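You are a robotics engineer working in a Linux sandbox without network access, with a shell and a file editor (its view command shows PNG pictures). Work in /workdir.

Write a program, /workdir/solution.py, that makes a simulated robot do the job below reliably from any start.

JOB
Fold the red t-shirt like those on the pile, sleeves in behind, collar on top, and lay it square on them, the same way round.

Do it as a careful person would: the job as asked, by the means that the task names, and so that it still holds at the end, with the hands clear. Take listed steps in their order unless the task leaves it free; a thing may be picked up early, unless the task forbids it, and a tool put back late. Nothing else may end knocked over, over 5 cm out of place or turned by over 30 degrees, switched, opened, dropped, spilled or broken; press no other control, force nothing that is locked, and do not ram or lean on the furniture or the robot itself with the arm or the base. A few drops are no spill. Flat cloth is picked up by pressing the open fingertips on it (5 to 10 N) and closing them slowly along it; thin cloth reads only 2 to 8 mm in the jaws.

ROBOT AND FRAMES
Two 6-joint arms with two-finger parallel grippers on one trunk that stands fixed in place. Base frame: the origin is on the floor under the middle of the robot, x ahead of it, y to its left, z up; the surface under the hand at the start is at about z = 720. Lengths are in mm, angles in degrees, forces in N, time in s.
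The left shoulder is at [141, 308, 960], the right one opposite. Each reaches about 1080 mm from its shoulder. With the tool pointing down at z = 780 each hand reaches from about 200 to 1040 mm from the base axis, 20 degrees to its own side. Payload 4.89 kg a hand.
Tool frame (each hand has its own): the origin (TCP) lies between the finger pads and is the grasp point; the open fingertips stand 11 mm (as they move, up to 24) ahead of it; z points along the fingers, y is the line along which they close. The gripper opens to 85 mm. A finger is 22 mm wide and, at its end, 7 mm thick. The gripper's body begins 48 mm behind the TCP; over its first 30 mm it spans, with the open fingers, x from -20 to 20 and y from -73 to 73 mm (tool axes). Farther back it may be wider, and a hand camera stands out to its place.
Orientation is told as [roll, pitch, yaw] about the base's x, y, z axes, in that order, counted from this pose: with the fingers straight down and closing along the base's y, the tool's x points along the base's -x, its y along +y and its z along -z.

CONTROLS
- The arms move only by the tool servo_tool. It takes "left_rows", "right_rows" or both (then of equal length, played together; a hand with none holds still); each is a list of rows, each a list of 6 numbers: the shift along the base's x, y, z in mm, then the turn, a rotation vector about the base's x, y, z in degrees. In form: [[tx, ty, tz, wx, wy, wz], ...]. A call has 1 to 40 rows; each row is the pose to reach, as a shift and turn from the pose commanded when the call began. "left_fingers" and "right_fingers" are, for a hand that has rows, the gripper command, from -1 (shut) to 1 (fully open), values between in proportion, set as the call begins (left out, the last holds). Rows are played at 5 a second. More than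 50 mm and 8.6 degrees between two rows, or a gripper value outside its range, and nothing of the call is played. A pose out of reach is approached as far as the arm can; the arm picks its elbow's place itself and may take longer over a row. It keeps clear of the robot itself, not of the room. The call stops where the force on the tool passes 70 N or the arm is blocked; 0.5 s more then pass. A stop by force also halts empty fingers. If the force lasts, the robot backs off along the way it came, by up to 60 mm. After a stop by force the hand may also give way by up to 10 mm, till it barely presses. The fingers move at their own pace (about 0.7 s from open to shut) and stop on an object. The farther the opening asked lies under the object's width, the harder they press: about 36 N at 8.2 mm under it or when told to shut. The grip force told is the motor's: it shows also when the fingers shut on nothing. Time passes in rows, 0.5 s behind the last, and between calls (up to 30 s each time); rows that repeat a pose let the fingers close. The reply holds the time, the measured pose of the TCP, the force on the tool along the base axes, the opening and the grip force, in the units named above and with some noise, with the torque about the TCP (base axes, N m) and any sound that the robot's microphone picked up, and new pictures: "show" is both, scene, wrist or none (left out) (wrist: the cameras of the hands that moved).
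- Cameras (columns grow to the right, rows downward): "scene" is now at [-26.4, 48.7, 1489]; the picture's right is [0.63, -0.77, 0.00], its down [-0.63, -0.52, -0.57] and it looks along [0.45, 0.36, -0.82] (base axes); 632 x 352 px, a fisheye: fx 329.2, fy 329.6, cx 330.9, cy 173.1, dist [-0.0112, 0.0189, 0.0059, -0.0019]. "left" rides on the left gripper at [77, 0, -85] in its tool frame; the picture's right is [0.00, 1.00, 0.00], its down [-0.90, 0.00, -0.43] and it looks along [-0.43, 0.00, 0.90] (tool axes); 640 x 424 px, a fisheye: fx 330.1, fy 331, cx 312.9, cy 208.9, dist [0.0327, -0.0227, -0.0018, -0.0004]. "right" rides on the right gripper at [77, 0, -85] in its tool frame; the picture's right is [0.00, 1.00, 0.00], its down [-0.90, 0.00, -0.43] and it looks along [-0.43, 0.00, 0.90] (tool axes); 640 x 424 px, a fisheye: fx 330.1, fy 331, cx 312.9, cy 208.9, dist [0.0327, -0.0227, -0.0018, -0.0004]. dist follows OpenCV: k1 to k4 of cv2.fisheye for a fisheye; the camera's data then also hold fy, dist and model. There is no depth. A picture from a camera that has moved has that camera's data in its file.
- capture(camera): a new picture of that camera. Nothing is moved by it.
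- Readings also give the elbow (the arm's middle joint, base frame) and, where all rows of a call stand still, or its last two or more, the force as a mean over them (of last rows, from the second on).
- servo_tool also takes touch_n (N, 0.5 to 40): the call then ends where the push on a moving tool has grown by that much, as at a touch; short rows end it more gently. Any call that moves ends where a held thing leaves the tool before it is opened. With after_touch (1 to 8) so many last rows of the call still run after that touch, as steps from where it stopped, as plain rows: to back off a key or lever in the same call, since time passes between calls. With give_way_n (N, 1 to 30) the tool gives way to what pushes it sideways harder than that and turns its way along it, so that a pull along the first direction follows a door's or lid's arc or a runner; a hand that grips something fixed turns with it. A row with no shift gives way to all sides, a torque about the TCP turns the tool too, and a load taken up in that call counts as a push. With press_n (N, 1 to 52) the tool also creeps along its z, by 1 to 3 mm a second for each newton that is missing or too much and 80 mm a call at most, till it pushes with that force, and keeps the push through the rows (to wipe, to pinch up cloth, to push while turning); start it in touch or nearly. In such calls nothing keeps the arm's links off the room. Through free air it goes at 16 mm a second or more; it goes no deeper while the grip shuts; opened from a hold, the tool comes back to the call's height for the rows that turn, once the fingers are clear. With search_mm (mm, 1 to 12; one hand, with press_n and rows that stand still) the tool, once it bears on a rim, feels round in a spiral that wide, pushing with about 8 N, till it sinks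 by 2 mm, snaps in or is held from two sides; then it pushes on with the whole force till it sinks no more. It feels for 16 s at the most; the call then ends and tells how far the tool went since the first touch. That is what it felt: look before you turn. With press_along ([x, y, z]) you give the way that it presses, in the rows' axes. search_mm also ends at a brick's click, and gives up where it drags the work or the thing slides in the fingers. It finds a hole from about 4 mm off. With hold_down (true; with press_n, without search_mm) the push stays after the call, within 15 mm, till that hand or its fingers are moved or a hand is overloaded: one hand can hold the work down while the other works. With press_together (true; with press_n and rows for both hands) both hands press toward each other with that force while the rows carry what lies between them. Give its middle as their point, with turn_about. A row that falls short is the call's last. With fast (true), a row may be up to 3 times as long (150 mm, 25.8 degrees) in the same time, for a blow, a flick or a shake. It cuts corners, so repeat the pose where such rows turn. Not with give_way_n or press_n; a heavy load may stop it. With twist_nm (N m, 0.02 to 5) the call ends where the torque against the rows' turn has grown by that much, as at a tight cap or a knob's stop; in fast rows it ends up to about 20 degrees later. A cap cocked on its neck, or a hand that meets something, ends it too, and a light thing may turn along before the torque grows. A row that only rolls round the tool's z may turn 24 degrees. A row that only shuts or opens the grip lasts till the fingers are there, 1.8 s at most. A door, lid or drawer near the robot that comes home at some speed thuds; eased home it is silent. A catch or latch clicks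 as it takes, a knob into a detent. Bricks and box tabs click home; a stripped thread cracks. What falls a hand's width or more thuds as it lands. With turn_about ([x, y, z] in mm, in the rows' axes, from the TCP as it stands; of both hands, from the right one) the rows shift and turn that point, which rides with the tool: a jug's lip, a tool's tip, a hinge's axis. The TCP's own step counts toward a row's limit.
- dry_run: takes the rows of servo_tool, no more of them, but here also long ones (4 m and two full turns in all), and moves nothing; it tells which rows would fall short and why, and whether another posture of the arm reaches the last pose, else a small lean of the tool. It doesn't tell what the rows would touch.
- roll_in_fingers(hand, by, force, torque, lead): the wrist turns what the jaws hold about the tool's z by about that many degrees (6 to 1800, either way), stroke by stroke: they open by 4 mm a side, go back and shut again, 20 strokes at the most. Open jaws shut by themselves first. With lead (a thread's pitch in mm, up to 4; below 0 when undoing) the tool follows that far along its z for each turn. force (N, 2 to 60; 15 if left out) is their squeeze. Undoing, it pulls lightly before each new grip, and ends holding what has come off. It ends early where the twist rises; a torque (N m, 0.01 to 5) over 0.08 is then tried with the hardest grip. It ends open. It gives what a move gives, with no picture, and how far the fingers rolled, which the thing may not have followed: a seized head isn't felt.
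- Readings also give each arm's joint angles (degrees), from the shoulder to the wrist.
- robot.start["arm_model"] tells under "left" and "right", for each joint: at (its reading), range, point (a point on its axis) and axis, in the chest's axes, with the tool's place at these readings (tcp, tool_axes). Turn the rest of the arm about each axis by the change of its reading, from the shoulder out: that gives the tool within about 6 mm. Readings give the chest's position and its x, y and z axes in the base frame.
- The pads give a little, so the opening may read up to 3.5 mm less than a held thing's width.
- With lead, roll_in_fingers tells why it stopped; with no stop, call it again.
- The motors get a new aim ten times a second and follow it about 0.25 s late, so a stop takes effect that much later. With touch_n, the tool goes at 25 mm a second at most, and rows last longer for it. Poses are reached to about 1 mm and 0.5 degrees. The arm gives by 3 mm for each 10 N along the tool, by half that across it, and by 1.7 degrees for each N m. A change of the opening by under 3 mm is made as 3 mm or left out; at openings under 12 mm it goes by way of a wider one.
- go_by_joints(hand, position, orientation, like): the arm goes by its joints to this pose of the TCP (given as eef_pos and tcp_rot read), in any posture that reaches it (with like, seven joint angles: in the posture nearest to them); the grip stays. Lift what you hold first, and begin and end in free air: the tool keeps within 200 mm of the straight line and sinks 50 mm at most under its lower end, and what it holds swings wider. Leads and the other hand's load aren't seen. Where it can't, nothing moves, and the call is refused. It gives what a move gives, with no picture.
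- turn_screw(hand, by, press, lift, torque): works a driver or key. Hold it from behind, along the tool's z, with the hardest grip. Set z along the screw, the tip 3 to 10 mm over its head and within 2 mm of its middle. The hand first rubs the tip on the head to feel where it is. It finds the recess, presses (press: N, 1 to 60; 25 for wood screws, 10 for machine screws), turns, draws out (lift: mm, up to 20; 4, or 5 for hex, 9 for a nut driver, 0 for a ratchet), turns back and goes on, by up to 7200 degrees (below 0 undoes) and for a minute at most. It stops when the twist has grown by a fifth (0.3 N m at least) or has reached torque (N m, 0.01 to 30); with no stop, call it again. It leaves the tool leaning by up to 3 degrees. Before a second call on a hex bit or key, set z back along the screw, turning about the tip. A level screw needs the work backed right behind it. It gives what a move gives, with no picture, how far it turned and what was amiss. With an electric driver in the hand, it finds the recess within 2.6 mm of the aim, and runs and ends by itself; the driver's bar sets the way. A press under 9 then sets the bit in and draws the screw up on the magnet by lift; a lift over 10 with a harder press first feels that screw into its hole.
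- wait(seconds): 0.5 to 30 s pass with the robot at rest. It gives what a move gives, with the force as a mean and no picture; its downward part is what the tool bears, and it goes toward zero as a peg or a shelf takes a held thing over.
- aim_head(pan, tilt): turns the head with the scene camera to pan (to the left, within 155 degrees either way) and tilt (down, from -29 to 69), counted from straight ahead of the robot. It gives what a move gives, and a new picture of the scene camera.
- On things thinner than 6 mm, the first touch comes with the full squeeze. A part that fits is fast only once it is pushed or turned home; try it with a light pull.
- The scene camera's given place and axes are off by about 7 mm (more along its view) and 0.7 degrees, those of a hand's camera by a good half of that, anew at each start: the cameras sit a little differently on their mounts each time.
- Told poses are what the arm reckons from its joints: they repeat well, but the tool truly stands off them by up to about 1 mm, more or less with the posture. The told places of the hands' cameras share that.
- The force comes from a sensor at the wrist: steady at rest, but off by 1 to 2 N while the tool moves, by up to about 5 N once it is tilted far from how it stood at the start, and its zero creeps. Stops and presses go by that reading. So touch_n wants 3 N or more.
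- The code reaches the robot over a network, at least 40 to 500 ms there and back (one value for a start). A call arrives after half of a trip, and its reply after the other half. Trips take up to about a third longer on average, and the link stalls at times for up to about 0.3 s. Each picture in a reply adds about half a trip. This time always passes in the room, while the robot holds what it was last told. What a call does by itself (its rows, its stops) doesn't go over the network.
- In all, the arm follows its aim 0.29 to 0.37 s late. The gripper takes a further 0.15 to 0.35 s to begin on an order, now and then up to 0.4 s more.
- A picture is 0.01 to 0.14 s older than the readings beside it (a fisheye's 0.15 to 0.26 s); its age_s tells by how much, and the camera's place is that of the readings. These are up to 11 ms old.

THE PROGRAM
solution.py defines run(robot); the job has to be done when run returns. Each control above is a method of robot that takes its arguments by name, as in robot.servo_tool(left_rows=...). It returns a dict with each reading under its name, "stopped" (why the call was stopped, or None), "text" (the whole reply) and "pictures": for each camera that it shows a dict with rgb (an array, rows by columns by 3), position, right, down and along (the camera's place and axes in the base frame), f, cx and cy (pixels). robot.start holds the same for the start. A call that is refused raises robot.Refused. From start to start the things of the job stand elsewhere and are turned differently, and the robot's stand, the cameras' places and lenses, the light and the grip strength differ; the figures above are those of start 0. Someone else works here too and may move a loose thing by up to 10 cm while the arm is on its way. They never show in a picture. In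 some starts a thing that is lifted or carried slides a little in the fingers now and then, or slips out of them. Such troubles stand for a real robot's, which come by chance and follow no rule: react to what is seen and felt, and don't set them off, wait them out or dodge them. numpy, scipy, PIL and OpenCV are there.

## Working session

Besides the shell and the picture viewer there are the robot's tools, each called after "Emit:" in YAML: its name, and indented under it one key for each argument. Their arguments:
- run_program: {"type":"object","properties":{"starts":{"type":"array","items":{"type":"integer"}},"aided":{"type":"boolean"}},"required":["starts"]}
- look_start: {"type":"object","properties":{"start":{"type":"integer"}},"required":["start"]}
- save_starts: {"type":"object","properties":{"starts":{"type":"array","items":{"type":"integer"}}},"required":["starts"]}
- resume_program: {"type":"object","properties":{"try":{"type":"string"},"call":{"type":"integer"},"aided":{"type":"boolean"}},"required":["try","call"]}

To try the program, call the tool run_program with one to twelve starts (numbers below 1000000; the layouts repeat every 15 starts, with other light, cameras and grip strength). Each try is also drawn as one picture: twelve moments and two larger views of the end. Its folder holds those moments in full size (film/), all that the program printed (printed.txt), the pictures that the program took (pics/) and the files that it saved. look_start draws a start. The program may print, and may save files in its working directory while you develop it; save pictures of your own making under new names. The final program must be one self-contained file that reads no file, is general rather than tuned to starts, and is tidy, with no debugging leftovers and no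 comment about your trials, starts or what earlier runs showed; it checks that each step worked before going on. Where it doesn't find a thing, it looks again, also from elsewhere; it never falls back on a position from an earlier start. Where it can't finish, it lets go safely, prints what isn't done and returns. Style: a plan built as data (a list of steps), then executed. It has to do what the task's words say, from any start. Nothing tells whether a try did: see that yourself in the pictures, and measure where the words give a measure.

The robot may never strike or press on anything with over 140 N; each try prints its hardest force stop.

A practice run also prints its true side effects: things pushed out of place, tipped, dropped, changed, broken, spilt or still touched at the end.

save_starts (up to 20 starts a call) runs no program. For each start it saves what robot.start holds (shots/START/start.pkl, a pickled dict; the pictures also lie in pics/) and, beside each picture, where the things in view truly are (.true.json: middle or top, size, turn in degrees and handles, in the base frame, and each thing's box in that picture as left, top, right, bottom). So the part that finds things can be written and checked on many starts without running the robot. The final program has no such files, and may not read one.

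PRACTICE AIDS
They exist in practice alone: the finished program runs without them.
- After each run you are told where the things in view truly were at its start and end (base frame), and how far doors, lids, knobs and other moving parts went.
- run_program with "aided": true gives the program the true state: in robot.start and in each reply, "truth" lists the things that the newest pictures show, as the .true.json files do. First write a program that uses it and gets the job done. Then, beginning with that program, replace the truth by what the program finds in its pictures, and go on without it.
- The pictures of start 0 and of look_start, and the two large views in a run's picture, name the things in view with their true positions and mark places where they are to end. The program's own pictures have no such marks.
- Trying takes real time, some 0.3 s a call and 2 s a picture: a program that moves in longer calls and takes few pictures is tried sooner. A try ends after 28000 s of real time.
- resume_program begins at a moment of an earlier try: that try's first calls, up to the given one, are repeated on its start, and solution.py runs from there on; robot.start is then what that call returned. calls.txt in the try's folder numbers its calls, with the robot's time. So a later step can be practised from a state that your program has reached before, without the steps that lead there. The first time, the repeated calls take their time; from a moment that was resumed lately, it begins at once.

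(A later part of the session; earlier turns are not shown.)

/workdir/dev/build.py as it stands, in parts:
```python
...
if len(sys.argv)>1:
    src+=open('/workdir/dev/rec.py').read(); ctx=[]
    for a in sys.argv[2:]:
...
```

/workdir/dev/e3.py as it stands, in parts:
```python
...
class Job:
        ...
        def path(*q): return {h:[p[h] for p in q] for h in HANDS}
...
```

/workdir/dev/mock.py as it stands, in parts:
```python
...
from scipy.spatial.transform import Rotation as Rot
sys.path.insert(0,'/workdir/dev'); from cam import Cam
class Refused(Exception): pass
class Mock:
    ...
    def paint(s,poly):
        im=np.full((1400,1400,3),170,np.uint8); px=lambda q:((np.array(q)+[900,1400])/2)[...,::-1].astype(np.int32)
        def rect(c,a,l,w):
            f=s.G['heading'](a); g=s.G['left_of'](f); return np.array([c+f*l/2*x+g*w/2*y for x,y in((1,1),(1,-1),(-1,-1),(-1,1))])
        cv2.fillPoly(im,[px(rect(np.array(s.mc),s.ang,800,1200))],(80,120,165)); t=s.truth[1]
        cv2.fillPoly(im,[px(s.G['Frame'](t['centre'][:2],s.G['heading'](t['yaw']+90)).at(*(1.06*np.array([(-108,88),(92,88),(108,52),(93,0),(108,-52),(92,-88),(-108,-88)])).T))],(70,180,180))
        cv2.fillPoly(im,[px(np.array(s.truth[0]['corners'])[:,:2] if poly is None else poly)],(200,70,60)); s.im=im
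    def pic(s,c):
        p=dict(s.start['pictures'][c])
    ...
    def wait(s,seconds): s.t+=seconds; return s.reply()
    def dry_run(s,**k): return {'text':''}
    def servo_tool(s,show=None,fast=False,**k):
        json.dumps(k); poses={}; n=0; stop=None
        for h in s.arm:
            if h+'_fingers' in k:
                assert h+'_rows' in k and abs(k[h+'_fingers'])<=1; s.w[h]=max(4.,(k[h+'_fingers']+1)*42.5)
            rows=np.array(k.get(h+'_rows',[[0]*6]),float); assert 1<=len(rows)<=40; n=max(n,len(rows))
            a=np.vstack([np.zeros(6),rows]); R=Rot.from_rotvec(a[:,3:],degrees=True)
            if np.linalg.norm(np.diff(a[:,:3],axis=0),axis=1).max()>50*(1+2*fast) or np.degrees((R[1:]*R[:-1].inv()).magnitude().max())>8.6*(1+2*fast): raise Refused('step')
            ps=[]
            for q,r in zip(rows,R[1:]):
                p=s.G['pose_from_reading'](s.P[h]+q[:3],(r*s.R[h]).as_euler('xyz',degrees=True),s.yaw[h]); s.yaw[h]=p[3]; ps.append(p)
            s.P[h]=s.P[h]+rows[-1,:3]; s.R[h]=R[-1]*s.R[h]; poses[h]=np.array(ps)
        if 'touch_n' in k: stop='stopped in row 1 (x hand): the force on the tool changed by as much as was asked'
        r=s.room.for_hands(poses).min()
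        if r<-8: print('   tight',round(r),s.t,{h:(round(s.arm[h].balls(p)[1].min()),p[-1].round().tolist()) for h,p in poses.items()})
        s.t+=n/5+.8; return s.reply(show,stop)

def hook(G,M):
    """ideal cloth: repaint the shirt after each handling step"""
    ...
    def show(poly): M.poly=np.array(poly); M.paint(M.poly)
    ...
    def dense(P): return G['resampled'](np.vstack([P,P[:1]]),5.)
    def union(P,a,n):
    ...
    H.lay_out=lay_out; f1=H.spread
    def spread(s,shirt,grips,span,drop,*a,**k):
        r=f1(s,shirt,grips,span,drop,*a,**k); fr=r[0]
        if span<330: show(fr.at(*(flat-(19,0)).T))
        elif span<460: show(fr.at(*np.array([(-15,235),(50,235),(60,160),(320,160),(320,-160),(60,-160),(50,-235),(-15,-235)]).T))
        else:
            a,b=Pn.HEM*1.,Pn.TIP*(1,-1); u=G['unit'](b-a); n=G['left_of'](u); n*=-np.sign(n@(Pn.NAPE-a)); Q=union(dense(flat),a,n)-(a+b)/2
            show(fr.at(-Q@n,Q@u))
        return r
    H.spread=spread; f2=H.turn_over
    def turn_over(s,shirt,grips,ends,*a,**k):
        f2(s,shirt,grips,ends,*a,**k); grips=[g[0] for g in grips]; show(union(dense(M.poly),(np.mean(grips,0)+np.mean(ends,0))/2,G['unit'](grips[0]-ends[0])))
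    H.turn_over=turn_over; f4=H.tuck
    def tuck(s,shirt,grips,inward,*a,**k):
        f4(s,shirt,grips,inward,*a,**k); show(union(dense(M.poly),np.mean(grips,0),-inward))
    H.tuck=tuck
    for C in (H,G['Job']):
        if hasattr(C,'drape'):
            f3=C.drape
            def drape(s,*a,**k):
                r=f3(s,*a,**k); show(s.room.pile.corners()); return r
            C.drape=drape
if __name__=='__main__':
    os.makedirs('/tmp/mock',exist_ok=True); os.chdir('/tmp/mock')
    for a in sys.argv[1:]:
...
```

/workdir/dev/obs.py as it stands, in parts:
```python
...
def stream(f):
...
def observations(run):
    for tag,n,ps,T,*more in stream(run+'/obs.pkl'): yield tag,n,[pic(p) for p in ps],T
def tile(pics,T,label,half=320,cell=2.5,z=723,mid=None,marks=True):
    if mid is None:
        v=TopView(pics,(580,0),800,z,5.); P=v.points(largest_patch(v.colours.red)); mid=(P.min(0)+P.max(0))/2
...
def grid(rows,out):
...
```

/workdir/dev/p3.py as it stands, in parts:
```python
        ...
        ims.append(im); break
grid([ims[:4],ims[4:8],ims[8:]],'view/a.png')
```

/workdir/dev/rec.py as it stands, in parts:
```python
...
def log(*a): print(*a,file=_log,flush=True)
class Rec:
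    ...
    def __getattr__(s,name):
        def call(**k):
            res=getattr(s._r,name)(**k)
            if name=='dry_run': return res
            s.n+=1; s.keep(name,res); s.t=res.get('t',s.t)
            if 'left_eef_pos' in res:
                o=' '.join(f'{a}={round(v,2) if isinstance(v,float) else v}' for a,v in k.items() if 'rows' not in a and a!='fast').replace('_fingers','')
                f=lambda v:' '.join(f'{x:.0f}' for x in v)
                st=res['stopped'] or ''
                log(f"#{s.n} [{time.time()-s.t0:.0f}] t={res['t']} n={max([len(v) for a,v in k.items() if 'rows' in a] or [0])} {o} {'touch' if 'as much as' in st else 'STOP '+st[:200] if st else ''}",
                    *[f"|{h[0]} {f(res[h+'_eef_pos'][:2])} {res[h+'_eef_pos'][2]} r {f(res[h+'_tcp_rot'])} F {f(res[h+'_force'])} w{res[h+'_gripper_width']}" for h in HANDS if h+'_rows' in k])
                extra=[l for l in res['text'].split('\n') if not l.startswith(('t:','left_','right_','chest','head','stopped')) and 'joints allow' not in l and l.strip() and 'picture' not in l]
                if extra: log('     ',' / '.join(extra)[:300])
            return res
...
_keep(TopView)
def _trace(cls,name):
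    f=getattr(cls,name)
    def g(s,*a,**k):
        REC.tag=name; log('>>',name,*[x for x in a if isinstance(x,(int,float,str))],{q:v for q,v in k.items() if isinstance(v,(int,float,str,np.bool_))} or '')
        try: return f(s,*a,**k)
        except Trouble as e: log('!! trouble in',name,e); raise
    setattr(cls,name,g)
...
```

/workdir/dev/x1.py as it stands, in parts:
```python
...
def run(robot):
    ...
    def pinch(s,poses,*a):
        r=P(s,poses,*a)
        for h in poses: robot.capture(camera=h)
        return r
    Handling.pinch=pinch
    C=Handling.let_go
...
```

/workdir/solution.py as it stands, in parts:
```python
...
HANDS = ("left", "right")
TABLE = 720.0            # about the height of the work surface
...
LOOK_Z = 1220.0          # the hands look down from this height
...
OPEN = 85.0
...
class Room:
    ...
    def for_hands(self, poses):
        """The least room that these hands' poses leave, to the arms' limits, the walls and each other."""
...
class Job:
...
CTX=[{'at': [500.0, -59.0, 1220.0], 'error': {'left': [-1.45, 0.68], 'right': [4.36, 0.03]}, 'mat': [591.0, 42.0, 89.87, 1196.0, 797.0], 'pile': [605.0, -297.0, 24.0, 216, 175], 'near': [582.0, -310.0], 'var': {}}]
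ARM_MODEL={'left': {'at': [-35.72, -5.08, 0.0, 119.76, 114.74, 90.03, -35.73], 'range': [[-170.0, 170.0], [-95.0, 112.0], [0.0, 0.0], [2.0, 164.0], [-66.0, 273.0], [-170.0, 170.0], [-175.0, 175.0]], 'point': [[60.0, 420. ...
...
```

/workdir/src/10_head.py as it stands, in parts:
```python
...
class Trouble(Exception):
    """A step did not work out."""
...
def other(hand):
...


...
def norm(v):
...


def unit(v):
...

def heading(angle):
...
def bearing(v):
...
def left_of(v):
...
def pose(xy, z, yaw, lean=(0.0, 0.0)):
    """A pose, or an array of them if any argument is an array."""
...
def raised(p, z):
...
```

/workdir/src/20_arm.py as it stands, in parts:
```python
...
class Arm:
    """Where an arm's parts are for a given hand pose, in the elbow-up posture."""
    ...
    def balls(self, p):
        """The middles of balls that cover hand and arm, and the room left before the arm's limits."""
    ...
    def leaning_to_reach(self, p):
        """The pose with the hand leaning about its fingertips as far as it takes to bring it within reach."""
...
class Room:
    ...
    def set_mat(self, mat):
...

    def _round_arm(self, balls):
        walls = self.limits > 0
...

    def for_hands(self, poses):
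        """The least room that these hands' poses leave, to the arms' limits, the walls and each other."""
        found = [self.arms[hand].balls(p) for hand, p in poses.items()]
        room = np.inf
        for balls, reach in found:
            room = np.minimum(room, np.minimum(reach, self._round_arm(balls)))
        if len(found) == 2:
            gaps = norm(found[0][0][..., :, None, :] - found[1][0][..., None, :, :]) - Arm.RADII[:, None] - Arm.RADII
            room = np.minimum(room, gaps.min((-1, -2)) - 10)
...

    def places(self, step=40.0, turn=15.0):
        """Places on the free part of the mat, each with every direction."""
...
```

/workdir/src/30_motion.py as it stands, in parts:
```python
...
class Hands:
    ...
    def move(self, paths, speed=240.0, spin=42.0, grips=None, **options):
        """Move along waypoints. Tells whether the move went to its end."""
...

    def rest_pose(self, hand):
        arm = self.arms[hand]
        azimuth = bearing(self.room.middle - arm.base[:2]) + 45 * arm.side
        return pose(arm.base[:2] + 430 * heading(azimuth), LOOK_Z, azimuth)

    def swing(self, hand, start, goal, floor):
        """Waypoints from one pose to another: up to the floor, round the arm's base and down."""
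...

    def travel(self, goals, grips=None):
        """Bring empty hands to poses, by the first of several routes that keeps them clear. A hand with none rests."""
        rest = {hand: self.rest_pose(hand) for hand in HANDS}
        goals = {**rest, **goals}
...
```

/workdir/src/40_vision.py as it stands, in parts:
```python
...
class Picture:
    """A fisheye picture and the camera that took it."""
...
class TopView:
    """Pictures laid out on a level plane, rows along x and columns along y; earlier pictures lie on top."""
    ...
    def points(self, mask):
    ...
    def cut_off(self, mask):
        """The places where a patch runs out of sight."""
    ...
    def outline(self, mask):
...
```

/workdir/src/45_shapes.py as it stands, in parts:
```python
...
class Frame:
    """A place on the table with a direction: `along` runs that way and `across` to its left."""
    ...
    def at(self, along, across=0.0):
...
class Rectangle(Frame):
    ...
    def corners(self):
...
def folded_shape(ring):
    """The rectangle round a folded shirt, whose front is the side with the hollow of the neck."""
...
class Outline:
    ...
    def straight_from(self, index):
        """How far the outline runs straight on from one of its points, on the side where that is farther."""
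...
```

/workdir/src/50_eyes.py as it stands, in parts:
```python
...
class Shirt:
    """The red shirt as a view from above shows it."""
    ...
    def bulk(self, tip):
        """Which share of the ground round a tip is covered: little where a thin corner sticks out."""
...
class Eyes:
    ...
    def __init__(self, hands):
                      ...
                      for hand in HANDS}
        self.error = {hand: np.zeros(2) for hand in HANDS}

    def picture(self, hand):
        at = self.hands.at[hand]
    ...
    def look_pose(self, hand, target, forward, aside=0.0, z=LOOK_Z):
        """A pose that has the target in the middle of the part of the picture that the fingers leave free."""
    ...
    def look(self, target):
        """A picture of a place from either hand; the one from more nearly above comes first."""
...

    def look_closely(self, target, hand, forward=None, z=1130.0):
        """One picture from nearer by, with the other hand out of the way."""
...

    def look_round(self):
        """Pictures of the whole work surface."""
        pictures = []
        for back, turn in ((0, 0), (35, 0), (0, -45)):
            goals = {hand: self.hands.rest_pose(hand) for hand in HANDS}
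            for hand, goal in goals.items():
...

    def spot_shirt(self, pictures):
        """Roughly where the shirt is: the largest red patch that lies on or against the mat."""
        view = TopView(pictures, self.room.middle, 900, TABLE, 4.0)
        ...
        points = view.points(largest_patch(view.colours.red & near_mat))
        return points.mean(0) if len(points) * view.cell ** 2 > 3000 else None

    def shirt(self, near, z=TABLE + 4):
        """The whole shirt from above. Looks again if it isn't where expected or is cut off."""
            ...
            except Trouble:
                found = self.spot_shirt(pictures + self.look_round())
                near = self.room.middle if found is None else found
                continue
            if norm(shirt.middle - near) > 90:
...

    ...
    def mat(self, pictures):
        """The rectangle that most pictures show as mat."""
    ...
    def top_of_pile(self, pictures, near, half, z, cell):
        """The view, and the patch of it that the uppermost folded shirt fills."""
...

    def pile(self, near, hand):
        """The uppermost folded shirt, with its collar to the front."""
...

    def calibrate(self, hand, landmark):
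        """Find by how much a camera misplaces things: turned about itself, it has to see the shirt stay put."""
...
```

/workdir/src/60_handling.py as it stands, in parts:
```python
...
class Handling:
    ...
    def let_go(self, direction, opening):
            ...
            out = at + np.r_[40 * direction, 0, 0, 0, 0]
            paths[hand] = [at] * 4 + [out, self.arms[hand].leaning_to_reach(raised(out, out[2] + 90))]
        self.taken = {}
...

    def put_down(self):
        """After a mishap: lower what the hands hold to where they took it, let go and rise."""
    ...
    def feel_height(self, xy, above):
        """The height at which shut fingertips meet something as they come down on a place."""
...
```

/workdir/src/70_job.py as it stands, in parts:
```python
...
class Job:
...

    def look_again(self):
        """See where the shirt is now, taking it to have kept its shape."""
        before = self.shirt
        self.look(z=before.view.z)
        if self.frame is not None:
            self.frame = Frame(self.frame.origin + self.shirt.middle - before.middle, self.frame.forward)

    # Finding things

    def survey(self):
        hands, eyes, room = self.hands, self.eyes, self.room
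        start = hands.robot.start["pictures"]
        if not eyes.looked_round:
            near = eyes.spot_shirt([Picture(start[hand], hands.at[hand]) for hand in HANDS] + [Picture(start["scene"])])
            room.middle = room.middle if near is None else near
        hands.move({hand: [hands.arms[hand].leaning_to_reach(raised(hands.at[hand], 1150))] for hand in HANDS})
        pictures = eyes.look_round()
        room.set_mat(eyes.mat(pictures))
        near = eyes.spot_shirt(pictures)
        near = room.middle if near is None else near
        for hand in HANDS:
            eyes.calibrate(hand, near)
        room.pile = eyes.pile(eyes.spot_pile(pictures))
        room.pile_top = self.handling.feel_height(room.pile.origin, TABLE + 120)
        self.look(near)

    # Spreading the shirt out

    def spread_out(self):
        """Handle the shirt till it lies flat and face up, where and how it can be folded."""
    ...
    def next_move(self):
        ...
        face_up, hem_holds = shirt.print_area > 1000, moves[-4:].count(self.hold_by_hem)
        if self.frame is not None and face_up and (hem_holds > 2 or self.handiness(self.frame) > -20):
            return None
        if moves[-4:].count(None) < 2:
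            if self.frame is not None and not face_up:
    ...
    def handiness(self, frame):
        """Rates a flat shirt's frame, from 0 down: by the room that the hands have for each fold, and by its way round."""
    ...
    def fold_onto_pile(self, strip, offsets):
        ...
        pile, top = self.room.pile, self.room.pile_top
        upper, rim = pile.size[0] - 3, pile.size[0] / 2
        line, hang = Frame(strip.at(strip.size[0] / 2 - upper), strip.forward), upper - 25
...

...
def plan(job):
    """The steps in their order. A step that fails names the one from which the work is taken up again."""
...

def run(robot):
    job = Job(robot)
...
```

```bash
cd /workdir && cat > dev/ed.py <<'E'
def sub(f,a,b):
    f='/workdir/src/'+[n for n in __import__('os').listdir('/workdir/src') if n.startswith(str(f))][0] if isinstance(f,int) else f
    s=open(f).read(); assert s.count(a)==1,(f,a,s.count(a)); open(f,'w').write(s.replace(a,b))
def between(f,a,b,new):
    f='/workdir/src/'+[n for n in __import__('os').listdir('/workdir/src') if n.startswith(str(f))][0] if isinstance(f,int) else f
    s=open(f).read(); assert s.count(a)==1,(f,a,s.count(a)); i=s.index(a); j=len(s) if b is None else s.index(b,i+1); open(f,'w').write(s[:i]+new+s[j:])
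E
python3 - <<'E'
import sys; sys.path.insert(0,'dev'); from ed import *
sub(30,'''    def rest_pose(self, hand):
        arm = self.arms[hand]
        azimuth = bearing(self.room.middle - arm.base[:2]) + 45 * arm.side
''','''    def rest_pose(self, hand, aside=0.0):
        arm = self.arms[hand]
        azimuth = bearing(self.room.middle - arm.base[:2]) + 45 * arm.side + aside
''')
sub(50,'''        self.error = {hand: np.zeros(2) for hand in HANDS}
''','''        self.error = {hand: np.zeros(2) for hand in HANDS}
        self.asides = itertools.cycle((0.0, -20.0, 20.0))
''')
sub(50,'''        """Pictures of the whole work surface."""
        pictures = []
''','''        """Pictures of the whole work surface, from elsewhere than the last time."""
        pictures, aside = [], next(self.asides)
''')
sub(50,'goals = {hand: self.hands.rest_pose(hand) for hand in HANDS}','goals = {hand: self.hands.rest_pose(hand, aside) for hand in HANDS}')
between(50,'    def pile(self, near, hand):','    def calibrate','''    def spot_pile(self, pictures):
        view, patch = self.top_of_pile(pictures, self.room.middle, 800, TABLE + 35, 4.0)
        return view.points(patch).mean(0)

    def pile(self, near):
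        """The uppermost folded shirt, with its collar to the front and with its rounded edges, which lie in shade."""
        for _ in range(4):
            picture = self.look_closely(near)
            try:
                view, patch = self.top_of_pile([picture], near, 320, self.room.pile_top - 6, 1.5)
            except Trouble:
                near = self.spot_pile(self.look_round())
                continue
            ring = view.outline(patch).ring
            if not len(view.cut_off(patch)) and norm(ring.mean(0) - near) < 60:
                shape = folded_shape(ring)
                return Rectangle(shape.origin, shape.forward, *(shape.size + 12))
            near = ring.mean(0)
        raise Trouble("the pile is not wholly in sight")

''')
between(50,'    def look_closely','    def look_round','''    def look_closely(self, target):
        """One picture from nearer by, with the other hand out of the way."""
        hand = min(HANDS, key=lambda hand: norm(self.hands.arms[hand].base[:2] - target))
        forward = unit(target - self.hands.arms[hand].base[:2])
        self.hands.travel({hand: self.look_pose(hand, target, forward, z=1130.0)}, grips=dict.fromkeys(HANDS, OPEN))
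        return self.picture(hand)

''')
between(70,'    def look_again','    # Spreading','''    def look_again(self):
        """After a mishap: see where the shirt is now, and keep its frame with it."""
        before = self.shirt
        if before is not None:
            self.look(z=before.view.z)
        if self.frame is not None:
            self.frame = Frame(self.frame.origin + self.shirt.middle - before.middle, self.frame.forward)

    # Finding things

    def turn_toward_shirt(self, pictures):
        near = self.eyes.spot_shirt(pictures)
        return self.room.middle if near is None else near

    def survey(self):
        hands, eyes, room = self.hands, self.eyes, self.room
        room.middle = self.turn_toward_shirt(eyes.first_pictures)
        hands.move({hand: [hands.arms[hand].leaning_to_reach(raised(hands.at[hand], 1150))] for hand in HANDS})
        pictures = eyes.look_round()
        room.set_mat(eyes.mat(pictures))
        near = self.turn_toward_shirt(pictures)
        pile = eyes.spot_pile(pictures)
        room.pile_top = self.handling.feel_height(pile, TABLE + 120)
        for hand in HANDS:
            eyes.calibrate(hand, near)
        room.pile = eyes.pile(pile)
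        self.look(near)

''')
sub(70,'''    def turn_toward_shirt(self, pictures):
        near = self.eyes.spot_shirt(pictures)
        return self.room.middle if near is None else near

''','')
sub(70,'room.middle = self.turn_toward_shirt(eyes.first_pictures)','room.middle = eyes.spot_shirt(eyes.first_pictures)')
sub(70,'near = self.turn_toward_shirt(pictures)\n        pile = eyes.spot_pile(pictures)','near, pile = eyes.spot_shirt(pictures), eyes.spot_pile(pictures)')
sub(50,'''the largest red patch that lies on or against the mat."""''','''the largest red patch on or against the mat. With none, where to search."""''')
sub(50,'> 3000 else None','> 3000 else self.room.middle')
sub(50,'''                found = self.spot_shirt(pictures + self.look_round())
                near = self.room.middle if found is None else found
''','''                near = self.spot_shirt(pictures + self.look_round())
''')
sub(50,'''        self.error = {hand: np.zeros(2)''','''        self.first_pictures = [Picture(start[name], hands.at.get(name)) for name in (*HANDS, "scene")]
        self.error = {hand: np.zeros(2)''')
sub(70,'''if self.frame is not None and face_up and (hem_holds > 2 or self.handiness(self.frame) > -20):
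            return None
''','''if self.frame is not None and face_up and moves[-1] == self.hold_by_hem:
            if hem_holds > 2 or self.handiness(self.frame) > -20:
                return None
''')
sub(70,'pile.size[0] - 3, pile','pile.size[0] - 5, pile')
between(70,'def run(robot):',None,'''def carry_out(job, steps, index=0):
    """Do the steps. Gives those that are not done."""
    failures, upset = 0, False
    while index < len(steps) and failures < ATTEMPTS:
        step = steps[index]
        try:
            if upset:
                job.look_again()
            step.action(*step.arguments)
            index, upset = index + 1, False
        except (Trouble, job.hands.robot.Refused) as trouble:
            print(f"Could not {step.name}: {trouble}.")
            job.handling.put_down()
            index = index if isinstance(trouble, Missed) else step.again_from
            failures, upset = failures + 1, True
    return steps[index:]


def run(robot):
    job = Job(robot)
    left = carry_out(job, plan(job))
    print("Not done: " + "; ".join(step.name for step in left) + "." if left else "The folded shirt lies on the pile.")
''')
E
python3 - <<'E'
import sys; sys.path.insert(0,'/workdir/dev'); from ed import *
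f='/workdir/dev/rec.py'
between(f,'def _trace',None,'''class Late(BaseException): pass
def _fmt(x):
    if isinstance(x,Rectangle): return f'R({x.origin.round(1)} {bearing(x.forward):.1f} {x.size.round(1)})'
    if isinstance(x,Frame): return f'F({x.origin.round(1)} {bearing(x.forward):.1f})'
    if isinstance(x,tuple): return '('+' '.join(map(_fmt,x))+')'
    if isinstance(x,(float,np.floating)): return f'{x:.2f}'
    if isinstance(x,np.ndarray): return str(x) if x.size<7 else ''
    return str(x) if isinstance(x,(int,str,np.bool_,type(None))) else ''
def _trace(cls,name,tag=True):
    f=getattr(cls,name)
    def g(s,*a,**k):
        if tag: REC.tag=name; log('>>',name,*map(_fmt,a))
        try: r=f(s,*a,**k)
        except Trouble as e: log('!! trouble in',name,e); raise
        if r is not None or not tag: log('  =',name,_fmt(r))
        return r
    setattr(cls,name,g)
def _looked(f):
    def g(s,*a,**k):
        r=f(s,*a,**k); sh=s.shirt; T=REC.truth
        log('OBS',REC.tag,REC.n,sh.middle,'area',sh.area,'print',sh.print_area,{k:v for k,v in (T or {}).items() if k not in('name','corners','box')})
        pickle.dump((REC.tag,REC.n,[vars(p) for p in sh.view.pictures],T,dict(z=sh.view.z,middle=sh.middle,pile=s.room.pile.corners(),top=s.room.pile_top)),_obs); _obs.flush()
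        F=lambda f:None if f is None else [*f.origin.round(1).tolist(),round(float(bearing(f.forward)),2),*getattr(f,'size',np.zeros(0)).round(1).tolist()]
        log('CTX',REC.n,dict(at=s.hands.at['left'][:3].round().tolist(),right=s.hands.at['right'][:3].round().tolist(),error={h:v.round(2).tolist() for h,v in s.eyes.error.items()},mat=F(s.room.mat),pile=F(s.room.pile),top=float(s.room.pile_top),near=sh.middle.round().tolist(),z=float(sh.view.z),frame=F(s.frame),laid=F(s.laid),moves=[m and m.__func__.label for m in s.moves]))
        if REC.t>CAP: raise Late()
        return r
    return g
CAP=1e9
Job.look=_looked(Job.look)
for _n in [n for n in vars(Job) if n.startswith(('hold_','fold_','turn_','survey','draw_','stack','take_','inspect','smooth','square'))]: _trace(Job,_n); getattr(Job,_n).label=_n
for _c,_ns in ((Job,'neck flat_frame folded'),(Eyes,'mat pile has_moved spot_pile'),(Handling,'feel_height put_down'),(Hands,'can_follow'),(Pattern,'find_hem find_sleeve'),(Outline,'edge')):
    for _n in _ns.split(): _trace(_c,_n,False)
def resumed(robot):
    """a Job for a resumed try, from the embedded context"""
    now=robot.wait(seconds=0.5); c=min(CTX,key=lambda c:norm(np.array(c['at'])-now['left_eef_pos'])+norm(np.array(c.get('right',now['right_eef_pos']))-now['right_eef_pos'])); log('context',c)
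    p=dict(rgb=np.zeros((9,9,3),'u1'),position=np.zeros(3),right=[1,0,0],down=[0,1,0],along=[0,0,1],f=9,cx=4,cy=4)
    robot.start=dict(now,arm_model=ARM_MODEL,pictures={h:p for h in (*HANDS,'scene')}); robot.start['chest position']=[0,0,960.]
    J=Job(robot); J.eyes.mount={h:np.array([77.,0,-85]) for h in HANDS}; J.eyes.error={h:np.array(v) for h,v in c['error'].items()}
    R=lambda q:q and (Rectangle(q[:2],heading(q[2]),*q[3:]) if q[3:] else Frame(q[:2],heading(q[2]))); J.room.set_mat(R(c['mat'])); J.room.pile=R(c['pile']); J.room.pile_top=c.get('top',762.)
    J.frame,J.laid=R(c.get('frame')),R(c.get('laid')); J.moves=[m and getattr(J,m) for m in c.get('moves',[])]
    return J,c
def guarded(f):
    try: f()
    except Late: log('LATE'); print('late')
    except Exception: log(traceback.format_exc()); print(traceback.format_exc()[-600:])
    log('TRUTH',{k:(t['centre'],t.get('yaw')) for k,t in REC.all.items()}); print('t',REC.t)
''')
sub(f,"if name=='dry_run': return res","if name=='dry_run': log('   dry:',res['text'][:400].replace('\\n',' / ')); return res")
open('/workdir/dev/full.py','w').write('''
CAP=400
_run=run
def run(robot):
    robot=Rec(robot); guarded(lambda:_run(robot))
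''')
f='/workdir/dev/obs.py'
sub(f,"    for tag,n,ps,T,*more in stream(run+'/obs.pkl'): yield tag,n,[pic(p) for p in ps],T","    for tag,n,ps,T,*more in stream(run+'/obs.pkl'):\n        MORE.clear(); MORE.update(*more); yield tag,n,[pic(p) for p in ps],T\nMORE={}")
E
sed -n 60,68p dev/mock.py
```

```text
        if r<-8: print('   tight',round(r),s.t,{h:(round(s.arm[h].balls(p)[1].min()),p[-1].round().tolist()) for h,p in poses.items()})
        s.t+=n/5+.8; return s.reply(show,stop)

def hook(G,M):
    """ideal cloth: repaint the shirt after each handling step"""
    H,Pn,Frame=G['Handling'],G['Pattern'],G['Frame']; half=np.array([Pn.HEM,Pn.ARMPIT,Pn.CUFF,Pn.TIP,Pn.HORN,Pn.NAPE]); flat=np.vstack([half,half[-2::-1]*(1,-1)])
    def show(poly): M.poly=np.array(poly); M.paint(M.poly)
    def refl(P,a,n): d=(P-a)@n; return P-2*np.maximum(d,0)[:,None]*n
    def dense(P): return G['resampled'](np.vstack([P,P[:1]]),5.)
```

```bash
cd /workdir && python3 - <<'E'
import sys; sys.path.insert(0,'/workdir/dev'); from ed import *
f='/workdir/dev/mock.py'
sub(f,"(200,70,60)); s.im=im","(200,70,60)); s.im=im\n        if poly is not None and getattr(s,'face',0): cv2.circle(im,tuple(px(np.mean(poly,0)).tolist()),18,(240,235,230),-1)")
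sub(f,"    def dry_run(s,**k): return {'text':''}","""    def dry_run(s,**k):
        P={h:np.array([s.G['pose_from_reading'](s.P[h]+q[:3],(Rot.from_rotvec(q[3:],degrees=True)*s.R[h]).as_euler('xyz',degrees=True),s.yaw[h]) for q in np.array(k[h+'_rows'])]) for h in s.arm if h+'_rows' in k}
        assert all(len(p)<=40 for p in P.values()); r=s.room.for_hands(P).min(); return {'text':f'{r:.0f} '+('would fall short' if r<-12 else 'ok')+str({h:np.linalg.norm(p[:,4:],axis=1).max().round() for h,p in P.items()})}""")
sub(f,"        if 'touch_n' in k: stop=","        for h in poses:\n            if 'touch_n' in k and np.linalg.norm(s.P[h][:2]-s.truth[1]['centre'][:2])<110: s.P[h][2]=max(s.P[h][2],787)\n        if 'touch_n' in k: stop=")
between(f,"    def spread(s,shirt",None,'''    def spread(s,shirt,grips,span,drop,*a,**k):
        fr=f1(s,shirt,grips,span,drop,*a,**k); print('   spread',span,fr.origin.round(),G['bearing'](fr.forward).round())
        if span<330: M.face=1; show(fr.at(*(flat-(19,0)).T))
        elif span<460: show(fr.at(*np.array([(-15,235),(50,235),(60,160),(320,160),(320,-160),(60,-160),(50,-235),(-15,-235)]).T))
        else:
            sg=M.sg; a,b=Pn.HEM*(1.,sg),Pn.TIP*(1,-sg); u=G['unit'](b-a); n=G['left_of'](u); n*=-np.sign(n@(Pn.NAPE-a)); Q=union(dense(flat),a,n)-(a+b)/2
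            show(fr.at(-Q@n,sg*Q@u))
        return fr
    H.spread=spread; f4=H.follow
    def follow(s,shirt,track,offsets,*a,**k):
        f4(s,shirt,track,offsets,*a,**k); n=-G['heading'](track[0,3]-90)
        if track[-1,2]>760: M.face=1; show(s.room.pile.corners())
        else: show(union(dense(M.poly),track[0,:2]-4*n,n)+(track[-1,:2]-track[0,:2])+8*n)
    H.follow=follow
if __name__=='__main__':
    os.makedirs('/tmp/mock',exist_ok=True); os.chdir('/tmp/mock')
    for a in sys.argv[1:]:
        i=int(a.split(':')[0]); G={}; exec(compile(open('/workdir/solution.py').read(),'/workdir/solution.py','exec'),G); print('start',a); M=Mock(i,G); M.sg=1-2*(i%2); hook(G,M)
        if ':' in a:
            c=G['CTX'][int(a.split(':')[1])]; M.P['left']=np.array(c['at'],float); M.P['right']=np.array(c.get('right',[500,-400,1200.]),float); M.face=1
            f=c.get('frame'); M.show((G['Frame'](f[:2],G['heading'](f[2])) if f else G['Frame'](np.array(c['near'])-(180,0),(1,0))).at(*np.clip(M.flat,[-9,-92],[999,92]).T))
        G['run'](M); os.system(f'cp log.txt log{i}.txt 2>/dev/null')
''')
E
python3 dev/build.py dev/full.py && time python3 dev/mock.py 3 2; grep -v "^#\|CTX" /tmp/mock/log3.txt | cut -c1-170
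```

```text
start 3
   tight -34 43.59999999999999 {'left': (204, [488.0, 458.0, 1220.0, 5.0, 0.0, -0.0]), 'right': (67, [307.0, 378.0, 842.0, 135.0, -0.0, 0.0])}
   tight -52 61.79999999999998 {'left': (90, [365.0, 363.0, 1160.0, 96.0, 0.0, 0.0]), 'right': (92, [365.0, -64.0, 1160.0, 91.0, 0.0, 0.0])}
   spread 470 [815. 150.] -180.0
   spread 440 [855. 110.] -180.0
   spread 290 [375. 230.] -15.0
   tight -20 134.19999999999996 {'left': (75, [412.0, 386.0, 846.0, -15.0, -0.0, 0.0]), 'right': (-20, [758.0, 285.0, 843.0, -15.0, 20.0, 20.0])}
Could not see that it lies neatly: the shirt does not lie square on the pile.
   tight -42 203.59999999999994 {'left': (204, [488.0, 458.0, 1220.0, 5.0, -0.0, 0.0]), 'right': (190, [300.0, 250.0, 842.0, -30.0, -0.0, -0.0])}
   tight -33 206.19999999999993 {'left': (204, [488.0, 458.0, 1220.0, 5.0, -0.0, 0.0]), 'right': (143, [571.0, -309.0, 1130.0, 12.0, -6.0, -1.0])}
   spread 470 [375. 190.] -15.0
   spread 440 [855. 110.] -180.0
   spread 290 [375. 230.] -15.0
   tight -20 309.9999999999999 {'left': (76, [412.0, 386.0, 846.0, -15.0, 0.0, -0.0]), 'right': (-20, [757.0, 285.0, 843.0, -15.0, 20.0, 20.0])}
Could not see that it lies neatly: the shirt does not lie square on the pile.
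   tight -42 379.3999999999999 {'left': (204, [488.0, 458.0, 1220.0, 5.0, -0.0, 0.0]), 'right': (191, [300.0, 250.0, 842.0, -30.0, -0.0, -0.0])}
   tight -33 381.99999999999994 {'left': (204, [488.0, 458.0, 1220.0, 5.0, -0.0, 0.0]), 'right': (143, [571.0, -309.0, 1130.0, 12.0, -6.0, -1.0])}
   tight -9 394.3999999999999 {'left': (204, [488.0, 458.0, 1220.0, 5.0, -0.0, 0.0]), 'right': (17, [335.0, 390.0, 752.0, 135.0, 0.0, 0.0])}
   tight -29 401.19999999999993 {'left': (204, [488.0, 458.0, 1220.0, 5.0, -0.0, 0.0]), 'right': (29, [307.0, 418.0, 842.0, 135.0, 0.0, 0.0])}
late
t 406.2
start 2
   spread 470 [ 439. -302.] 30.0
   spread 440 [ 399. -302.] 30.0
   tight -38 112.99999999999994 {'left': (33, [235.0, -332.0, 1219.0, -75.0, 4.0, -15.0]), 'right': (184, [531.0, -509.0, 1220.0, 15.0, 0.0, 0.0])}
   tight -18 114.59999999999994 {'left': (31, [499.0, 99.0, 750.0, -75.0, 0.0, 0.0]), 'right': (109, [780.0, -63.0, 750.0, 15.0, 0.0, 0.0])}
   spread 290 [639.  18.] -120.0
   tight -39 136.19999999999993 {'left': (33, [235.0, -332.0, 1219.0, -75.0, 4.0, -15.0]), 'right': (184, [531.0, -509.0, 1220.0, 15.0, 0.0, 0.0])}
   tight -18 137.79999999999993 {'left': (31, [499.0, 99.0, 750.0, -75.0, 0.0, 0.0]), 'right': (109, [779.0, -63.0, 750.0, 15.0, 0.0, 0.0])}
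   spread 290 [639.  18.] -120.0
   tight -39 159.39999999999992 {'left': (33, [235.0, -332.0, 1219.0, -75.0, 4.0, -15.0]), 'right': (184, [531.0, -509.0, 1220.0, 15.0, 0.0, -0.0])}
   tight -18 160.99999999999991 {'left': (31, [499.0, 99.0, 750.0, -75.0, -0.0, -0.0]), 'right': (109, [780.0, -63.0, 750.0, 15.0, 0.0, -0.0])}
   spread 290 [639.  18.] -120.0
Could not fold it in half and lay it on the pile: the hands have no room for this fold.
   spread 470 [ 439. -342.] 30.0
   spread 440 [679. -22.] -135.0
   spread 290 [ 359. -222.] 15.0
   tight -10 404.5999999999999 {'left': (-10, [728.0, -232.0, 845.0, 15.0, 19.0, 2.0]), 'right': (75, [385.0, -337.0, 843.0, 15.0, -7.0, 27.0])}
late
t 409.6
>> survey
  = mat R([574.9 -10.3] -0.0 [ 799.9 1199. ])
  = spot_pile [ 593.1 -310.5]
  = feel_height 762.00
  = pile R([ 599.9 -303.3] -2.1 [226.6 186.8])
OBS survey 26 [667.2  59.8] area 26304.0 print 0.0 {'centre': [680.0, 63.0, 746.0], 'top_z': 793.0, 'own_corners': [[696.0, 53.0, 721.0], [674.0, 116.0, 721.0], [659.0, 1
  = find_hem (F([755.5  -6.1] -171.3) 0.39)
  = find_sleeve (F([343.7  39.8] -21.3) 0.67 1)
>> draw_out [755.8 -42.3]
  = has_moved False
  = draw_out F([334.9 349.7] -45.0)
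OBS draw_out 36 [495.3 188.2] area 53464.0 print 0.0 {'centre': [680.0, 63.0, 746.0], 'top_z': 793.0, 'own_corners': [[696.0, 53.0, 721.0], [674.0, 116.0, 721.0], [659.0,
  = find_hem (F([627.  193.2] -168.3) 0.32)
  = find_sleeve (F([256.3   7.3] 41.0) 0.56 -1)
>> hold_by_ends [328.3 355.5] [662.9  21.1]
  = has_moved False
  = has_moved False
  = hold_by_ends F([814.9 149.7] -180.0)
OBS hold_by_ends 52 [660.9 146.7] area 102828.0 print 0.0 {'centre': [680.0, 63.0, 746.0], 'top_z': 793.0, 'own_corners': [[696.0, 53.0, 721.0], [674.0, 116.0, 721.0], [6
  = find_hem (F([531.3 174.4] -8.7) 0.36)
  = find_sleeve (F([912.3  15.4] 142.1) 1.00 1)
>> hold_by_sleeves F([912.3  15.4] 142.1) True
  = has_moved False
  = has_moved False
  = hold_by_sleeves F([854.9 109.7] -180.0)
OBS hold_by_sleeves 66 [700.9 109.7] area 117380.0 print 0.0 {'centre': [680.0, 63.0, 746.0], 'top_z': 793.0, 'own_corners': [[696.0, 53.0, 721.0], [674.0, 116.0, 721.0],
  = find_hem (F([534.9 108.7] 0.0) 0.99)
  = neck None
  = flat_frame None
>> hold_by_hem F([534.9 108.7] 0.0)
  = has_moved False
  = has_moved False
  = hold_by_hem F([374.9 229.7] -15.0)
OBS hold_by_hem 80 [548.1 151.9] area 144052.0 print 3784.0 {'centre': [680.0, 63.0, 746.0], 'top_z': 793.0, 'own_corners': [[696.0, 53.0, 721.0], [674.0, 116.0, 721.0], 
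  = find_hem (F([355.2 234.3] -14.9) 1.00)
  = neck [751.  126.5]
  = flat_frame F([355.2 234.3] -15.2)
>> fold_side 1 25
   dry: 13 ok{'left': np.float64(0.0), 'right': np.float64(28.0)}
  = can_follow True
  = has_moved False
  = has_moved False
OBS fold_side 92 [556.1 147.9] area 111260.0 print 3800.0 {'centre': [680.0, 63.0, 746.0], 'top_z': 793.0, 'own_corners': [[696.0, 53.0, 721.0], [674.0, 116.0, 721.0], [6
  = edge (F([554.2 308.6] 75.3) 0.59)
  = edge (F([356.1 238.3] 165.0) 0.66)
  = neck [759.1 157.8]
>> fold_side -1 0
   dry: 12 ok{'left': np.float64(28.0), 'right': np.float64(28.0)}
  = can_follow True
  = has_moved False
  = has_moved False
OBS fold_side 104 [560.1 201.9] area 79148.0 print 3812.0 {'centre': [680.0, 63.0, 746.0], 'top_z': 793.0, 'own_corners': [[696.0, 53.0, 721.0], [674.0, 116.0, 721.0], [6
  = edge (F([519.4 116. ] -105.2) 0.54)
  = edge (F([360.  257.2] 165.0) 0.83)
  = neck [756.4 151.7]
>> stack
  = pile R([ 600.3 -303. ] -2.2 [226.9 186.8])
  = folded R([564.8 200.6] -15.0 [424.8 187. ])
>> fold_onto_pile R([564.8 200.6] -15.0 [424.8 187. ]) [ 69.5 -69.5]
   dry: 16 ok{'left': np.float64(28.0), 'right': np.float64(28.0)}
  = can_follow True
  = has_moved False
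  = has_moved False
OBS fold_onto_pile 119 [ 584.3 -309. ] area 35720.0 print 3164.0 {'centre': [680.0, 63.0, 746.0], 'top_z': 793.0, 'own_corners': [[696.0, 53.0, 721.0], [674.0, 116.0, 721
>> inspect
  = folded R([ 585.2 -309.5] -2.0 [205.9 170.4])
!! trouble in inspect the shirt does not lie square on the pile
  = put_down None
OBS inspect 124 [ 582.3 -310. ] area 35800.0 print 3144.0 {'centre': [680.0, 63.0, 746.0], 'top_z': 793.0, 'own_corners': [[696.0, 53.0, 721.0], [674.0, 116.0, 721.0], [6
>> take_off_pile
  = has_moved False
  = pile R([ 600.4 -302.9] -2.1 [227.2 186.7])
  = take_off_pile F([334.9 229.7] -30.0)
OBS take_off_pile 136 [529.1 102.7] area 53824.0 print 3760.0 {'centre': [680.0, 63.0, 746.0], 'top_z': 793.0, 'own_corners': [[696.0, 53.0, 721.0], [674.0, 116.0, 721.0]
  = find_hem (F([656.  157.2] -153.3) 0.33)
  = find_sleeve (F([ 345.2 -117. ] 55.8) 0.56 -1)
>> draw_out [563.6 -29.7]
  = has_moved False
  = draw_out F([854.9 349.7] -135.0)
OBS draw_out 146 [691.4 188.2] area 54260.0 print 3796.0 {'centre': [680.0, 63.0, 746.0], 'top_z': 793.0, 'own_corners': [[696.0, 53.0, 721.0], [674.0, 116.0, 721.0], [65
  = find_hem (F([697.7  54.7] 101.6) 0.33)
  = find_sleeve (F([512.8 425.7] -49.2) 0.56 -1)
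>> hold_by_ends [859.5 355.2] [522.9  20.7]
  = has_moved False
  = has_moved False
  = hold_by_ends F([374.9 189.7] -15.0)
OBS hold_by_ends 163 [505.1 187.9] area 102668.0 print 3788.0 {'centre': [680.0, 63.0, 746.0], 'top_z': 793.0, 'own_corners': [[696.0, 53.0, 721.0], [674.0, 116.0, 721.0]
  = find_hem (F([637.6  92. ] 155.9) 0.37)
  = find_sleeve (F([311.4 344.2] -53.0) 1.00 1)
>> hold_by_sleeves F([311.4 344.2] -53.0) False
  = has_moved False
  = has_moved False
  = hold_by_sleeves F([854.9 109.7] -180.0)
OBS hold_by_sleeves 177 [700.9 108.7] area 117364.0 print 3828.0 {'centre': [680.0, 63.0, 746.0], 'top_z': 793.0, 'own_corners': [[696.0, 53.0, 721.0], [674.0, 116.0, 721
  = find_hem (F([534.9 108.7] 0.0) 0.99)
  = neck None
  = flat_frame None
>> hold_by_hem F([534.9 108.7] 0.0)
  = has_moved False
  = has_moved False
  = hold_by_hem F([374.9 229.7] -15.0)
OBS hold_by_hem 191 [548.1 151.9] area 144044.0 print 3780.0 {'centre': [680.0, 63.0, 746.0], 'top_z': 793.0, 'own_corners': [[696.0, 53.0, 721.0], [674.0, 116.0, 721.0],
  = find_hem (F([355.2 234.2] -14.9) 1.00)
  = neck [751.  126.5]
  = flat_frame F([355.2 234.2] -15.2)
>> fold_side 1 25
   dry: 13 ok{'left': np.float64(0.0), 'right': np.float64(28.0)}
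  = can_follow True
  = has_moved False
  = has_moved False
OBS fold_side 203 [556.1 147.9] area 111156.0 print 3800.0 {'centre': [680.0, 63.0, 746.0], 'top_z': 793.0, 'own_corners': [[696.0, 53.0, 721.0], [674.0, 116.0, 721.0], [
  = edge (F([616.3 291.8] 75.3) 0.84)
  = edge (F([356.1 238.4] 165.0) 0.66)
  = neck [759.4 158.1]
>> fold_side -1 0
   dry: 12 ok{'left': np.float64(28.0), 'right': np.float64(28.0)}
  = can_follow True
  = has_moved False
  = has_moved False
OBS fold_side 215 [560.1 201.9] area 79280.0 print 3808.0 {'centre': [680.0, 63.0, 746.0], 'top_z': 793.0, 'own_corners': [[696.0, 53.0, 721.0], [674.0, 116.0, 721.0], [6
  = edge (F([519.9 115.6] -105.2) 0.44)
  = edge (F([361. 261.] 165.0) 0.76)
  = neck [756.2 150.5]
>> stack
  = pile R([ 600.4 -302.9] -2.0 [227.1 187.1])
  = folded R([565.  200.4] -15.0 [425.4 187.2])
>> fold_onto_pile R([565.  200.4] -15.0 [425.4 187.2]) [ 69.6 -69.6]
   dry: 16 ok{'left': np.float64(28.0), 'right': np.float64(28.0)}
  = can_follow True
  = has_moved False
  = has_moved False
OBS fold_onto_pile 230 [ 584.4 -308.9] area 35660.0 print 3152.0 {'centre': [680.0, 63.0, 746.0], 'top_z': 793.0, 'own_corners': [[696.0, 53.0, 721.0], [674.0, 116.0, 721
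>> inspect
  = folded R([ 585.3 -309.6] -2.1 [206.  170.2])
!! trouble in inspect the shirt does not lie square on the pile
  = put_down None
OBS inspect 235 [ 582.4 -309.9] area 35748.0 print 3152.0 {'centre': [680.0, 63.0, 746.0], 'top_z': 793.0, 'own_corners': [[696.0, 53.0, 721.0], [674.0, 116.0, 721.0], [6
>> take_off_pile
  = has_moved False
  = pile R([ 600.3 -302.9] -2.1 [226.9 187. ])
  = take_off_pile F([334.9 229.7] -30.0)
OBS take_off_pile 247 [529.1 102.7] area 53824.0 print 3764.0 {'centre': [680.0, 63.0, 746.0], 'top_z': 793.0, 'own_corners': [[696.0, 53.0, 721.0], [674.0, 116.0, 721.0]
  = find_hem (F([656.1 156.9] -153.3) 0.33)
  = find_sleeve (F([ 345.2 -117.1] 55.8) 0.56 -1)
>> draw_out [734.8  -0.9]
  = has_moved False
  = draw_out F([334.9 389.7] -45.0)
OBS draw_out 257 [495.3 227.2] area 53568.0 print 3800.0 {'centre': [680.0, 63.0, 746.0], 'top_z': 793.0, 'own_corners': [[696.0, 53.0, 721.0], [674.0, 116.0, 721.0], [65
LATE
TRUTH {'red t-shirt': ([680.0, 63.0, 746.0], None), 'folded teal t-shirt': ([609.0, -300.0, 751.0], -92.0), 'folded yellow t-shirt': ([607.0, -299.0, 730.0], -94.0)}
real	0m29.850s
user	0m29.303s
sys	0m1.120s
```

```bash
cd /workdir && cat > dev/q2.py <<'E'
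import sys; sys.path.insert(0,'/workdir/dev')
from obs import *
for r in (0,1,3,4,5,6,7,9,10,12,13,14):
    for tag,n,ps,T in observations(f'runs/005_start{r}'):
        if tag!='heap': continue
        S=Shirt(TopView(ps,T['centre'][:2],480,725,2.)); O=S.outline; C=np.array(T['own_corners']+[T['neck']])[:,:2]
        print(r,sorted([(round(S.bulk(O.ring[i])-.0015*O.straight_from(i),2),round(S.bulk(O.ring[i]),2),int(O.straight_from(i)),'hhssn'[np.argmin(norm(C-O.ring[i]))]) for i in O.corners])[:3]); break
E
python3 dev/q2.py | sed 's/np.float64//g'
```

```text
0 [((0.1), (0.25), 104, 'n'), ((0.13), (0.31), 120, 's'), ((0.15), (0.41), 172, 'n')]
1 [((0.11), (0.39), 184, 'n'), ((0.12), (0.27), 100, 's'), ((0.18), (0.31), 88, 's')]
3 [((0.09), (0.25), 104, 'n'), ((0.1), (0.31), 140, 's'), ((0.19), (0.35), 108, 's')]
4 [((0.02), (0.3), 188, 's'), ((0.09), (0.24), 100, 'n'), ((0.2), (0.36), 108, 's')]
5 [((0.1), (0.26), 104, 'n'), ((0.12), (0.3), 120, 's'), ((0.19), (0.35), 108, 's')]
6 [((0.09), (0.31), 144, 's'), ((0.1), (0.26), 104, 'n'), ((0.2), (0.36), 104, 's')]
7 [((0.02), (0.31), 192, 's'), ((0.09), (0.25), 108, 'n'), ((0.14), (0.41), 180, 'n')]
9 [((0.11), (0.39), 188, 'n'), ((0.12), (0.27), 96, 'n'), ((0.12), (0.31), 124, 's')]
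10 [((0.09), (0.25), 104, 'n'), ((0.19), (0.35), 104, 's'), ((0.2), (0.31), 76, 's')]
12 [((0.01), (0.3), 192, 's'), ((0.1), (0.25), 100, 'n'), ((0.2), (0.36), 108, 's')]
13 [((0.01), (0.3), 192, 's'), ((0.09), (0.24), 104, 'n'), ((0.19), (0.35), 108, 's')]
14 [((0.11), (0.39), 192, 'n'), ((0.15), (0.29), 92, 'n'), ((0.17), (0.31), 92, 's')]
```

```bash
cd /workdir && python3 - <<'E'
import sys; sys.path.insert(0,'/workdir/dev'); from ed import *
between(30,'    def rest_pose','    def swing','')
sub(20,'''    def _round_arm''','''    def rest_pose(self, hand, aside=0.0):
        arm = self.arms[hand]
        azimuth = bearing(self.middle - arm.base[:2]) + 45 * arm.side + aside
        return pose(arm.base[:2] + 430 * heading(azimuth), LOOK_Z, azimuth)

    def _round_arm''')
between(20,'    def for_hands','    def places','''    def for_hands(self, poses):
        """The least room that the hands' poses leave, to the arms' limits, the walls and each other. A hand with none rests."""
        (left, left_reach), (right, right_reach) = (self.arms[hand].balls(poses.get(hand, self.rest_pose(hand))) for hand in HANDS)
        gaps = norm(left[..., :, None, :] - right[..., None, :, :]) - Arm.RADII[:, None] - Arm.RADII
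        return np.min(np.broadcast_arrays(left_reach, right_reach, self._round_arm(left), self._round_arm(right),
                                          gaps.min((-1, -2)) - 10), 0)

''')
sub(30,'self.rest_pose(hand) for','self.room.rest_pose(hand) for')
sub(50,'self.hands.rest_pose(hand, aside)','self.room.rest_pose(hand, aside)')
sub(60,'paths[hand] = [at] * 4 + [out, self.arms[hand].leaning_to_reach(raised(out, out[2] + 90))]','paths[hand] = [at] * 4 + [*self.arms[hand].leaning_to_reach([out, raised(out, out[2] + 90)])]')
E
sed -n 54,61p dev/mock.py; cat > dev/q2.py <<'E'
import sys; sys.path.insert(0,'/workdir/dev')
from obs import *
def straight(O,index,tol,skip):
    L=[]
    for way in (1,-1):
        run=O.ring[(index+way*np.arange(skip,55))%len(O.ring)]; off=abs((run-run[0])@left_of(unit(run-run[0])).T)
        L.append(4*np.argmax(np.r_[np.triu(off).max(0)>tol,True]))
    return max(L)
ims=[]
for r in (0,1,3,4,5,6,7,9,10,12,13,14):
    for tag,n,ps,T in observations(f'runs/005_start{r}'):
        if tag!='heap': continue
        S=Shirt(TopView(ps,T['centre'][:2],480,725,2.)); O=S.outline; C=np.array(T['own_corners']+[T['neck']])[:,:2]
        im,px=tile(ps,T,str(r),170,.9,725)
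        for i in O.corners: cv2.putText(im,f'{S.bulk(O.ring[i]):.2f} {straight(O,i,8,3)} {straight(O,i,11,3)} {int(O.turn[i])}',(px(O.ring[i])[0]-40,px(O.ring[i])[1]),0,.38,(255,255,255),1); cv2.circle(im,px(O.ring[i]),2,(0,255,0),-1)
        ims.append(im); break
grid([ims[:4],ims[4:8],ims[8:]],'view/a.png')
E
python3 dev/q2.py
```

```text
            rows=np.array(k.get(h+'_rows',[[0]*6]),float); assert 1<=len(rows)<=40; n=max(n,len(rows))
            a=np.vstack([np.zeros(6),rows]); R=Rot.from_rotvec(a[:,3:],degrees=True)
            if np.linalg.norm(np.diff(a[:,:3],axis=0),axis=1).max()>50*(1+2*fast) or np.degrees((R[1:]*R[:-1].inv()).magnitude().max())>8.6*(1+2*fast): raise Refused('step')
            ps=[]
            for q,r in zip(rows,R[1:]):
                p=s.G['pose_from_reading'](s.P[h]+q[:3],(r*s.R[h]).as_euler('xyz',degrees=True),s.yaw[h]); s.yaw[h]=p[3]; ps.append(p)
            s.P[h]=s.P[h]+rows[-1,:3]; s.R[h]=R[-1]*s.R[h]; poses[h]=np.array(ps)
        for h in poses:
```

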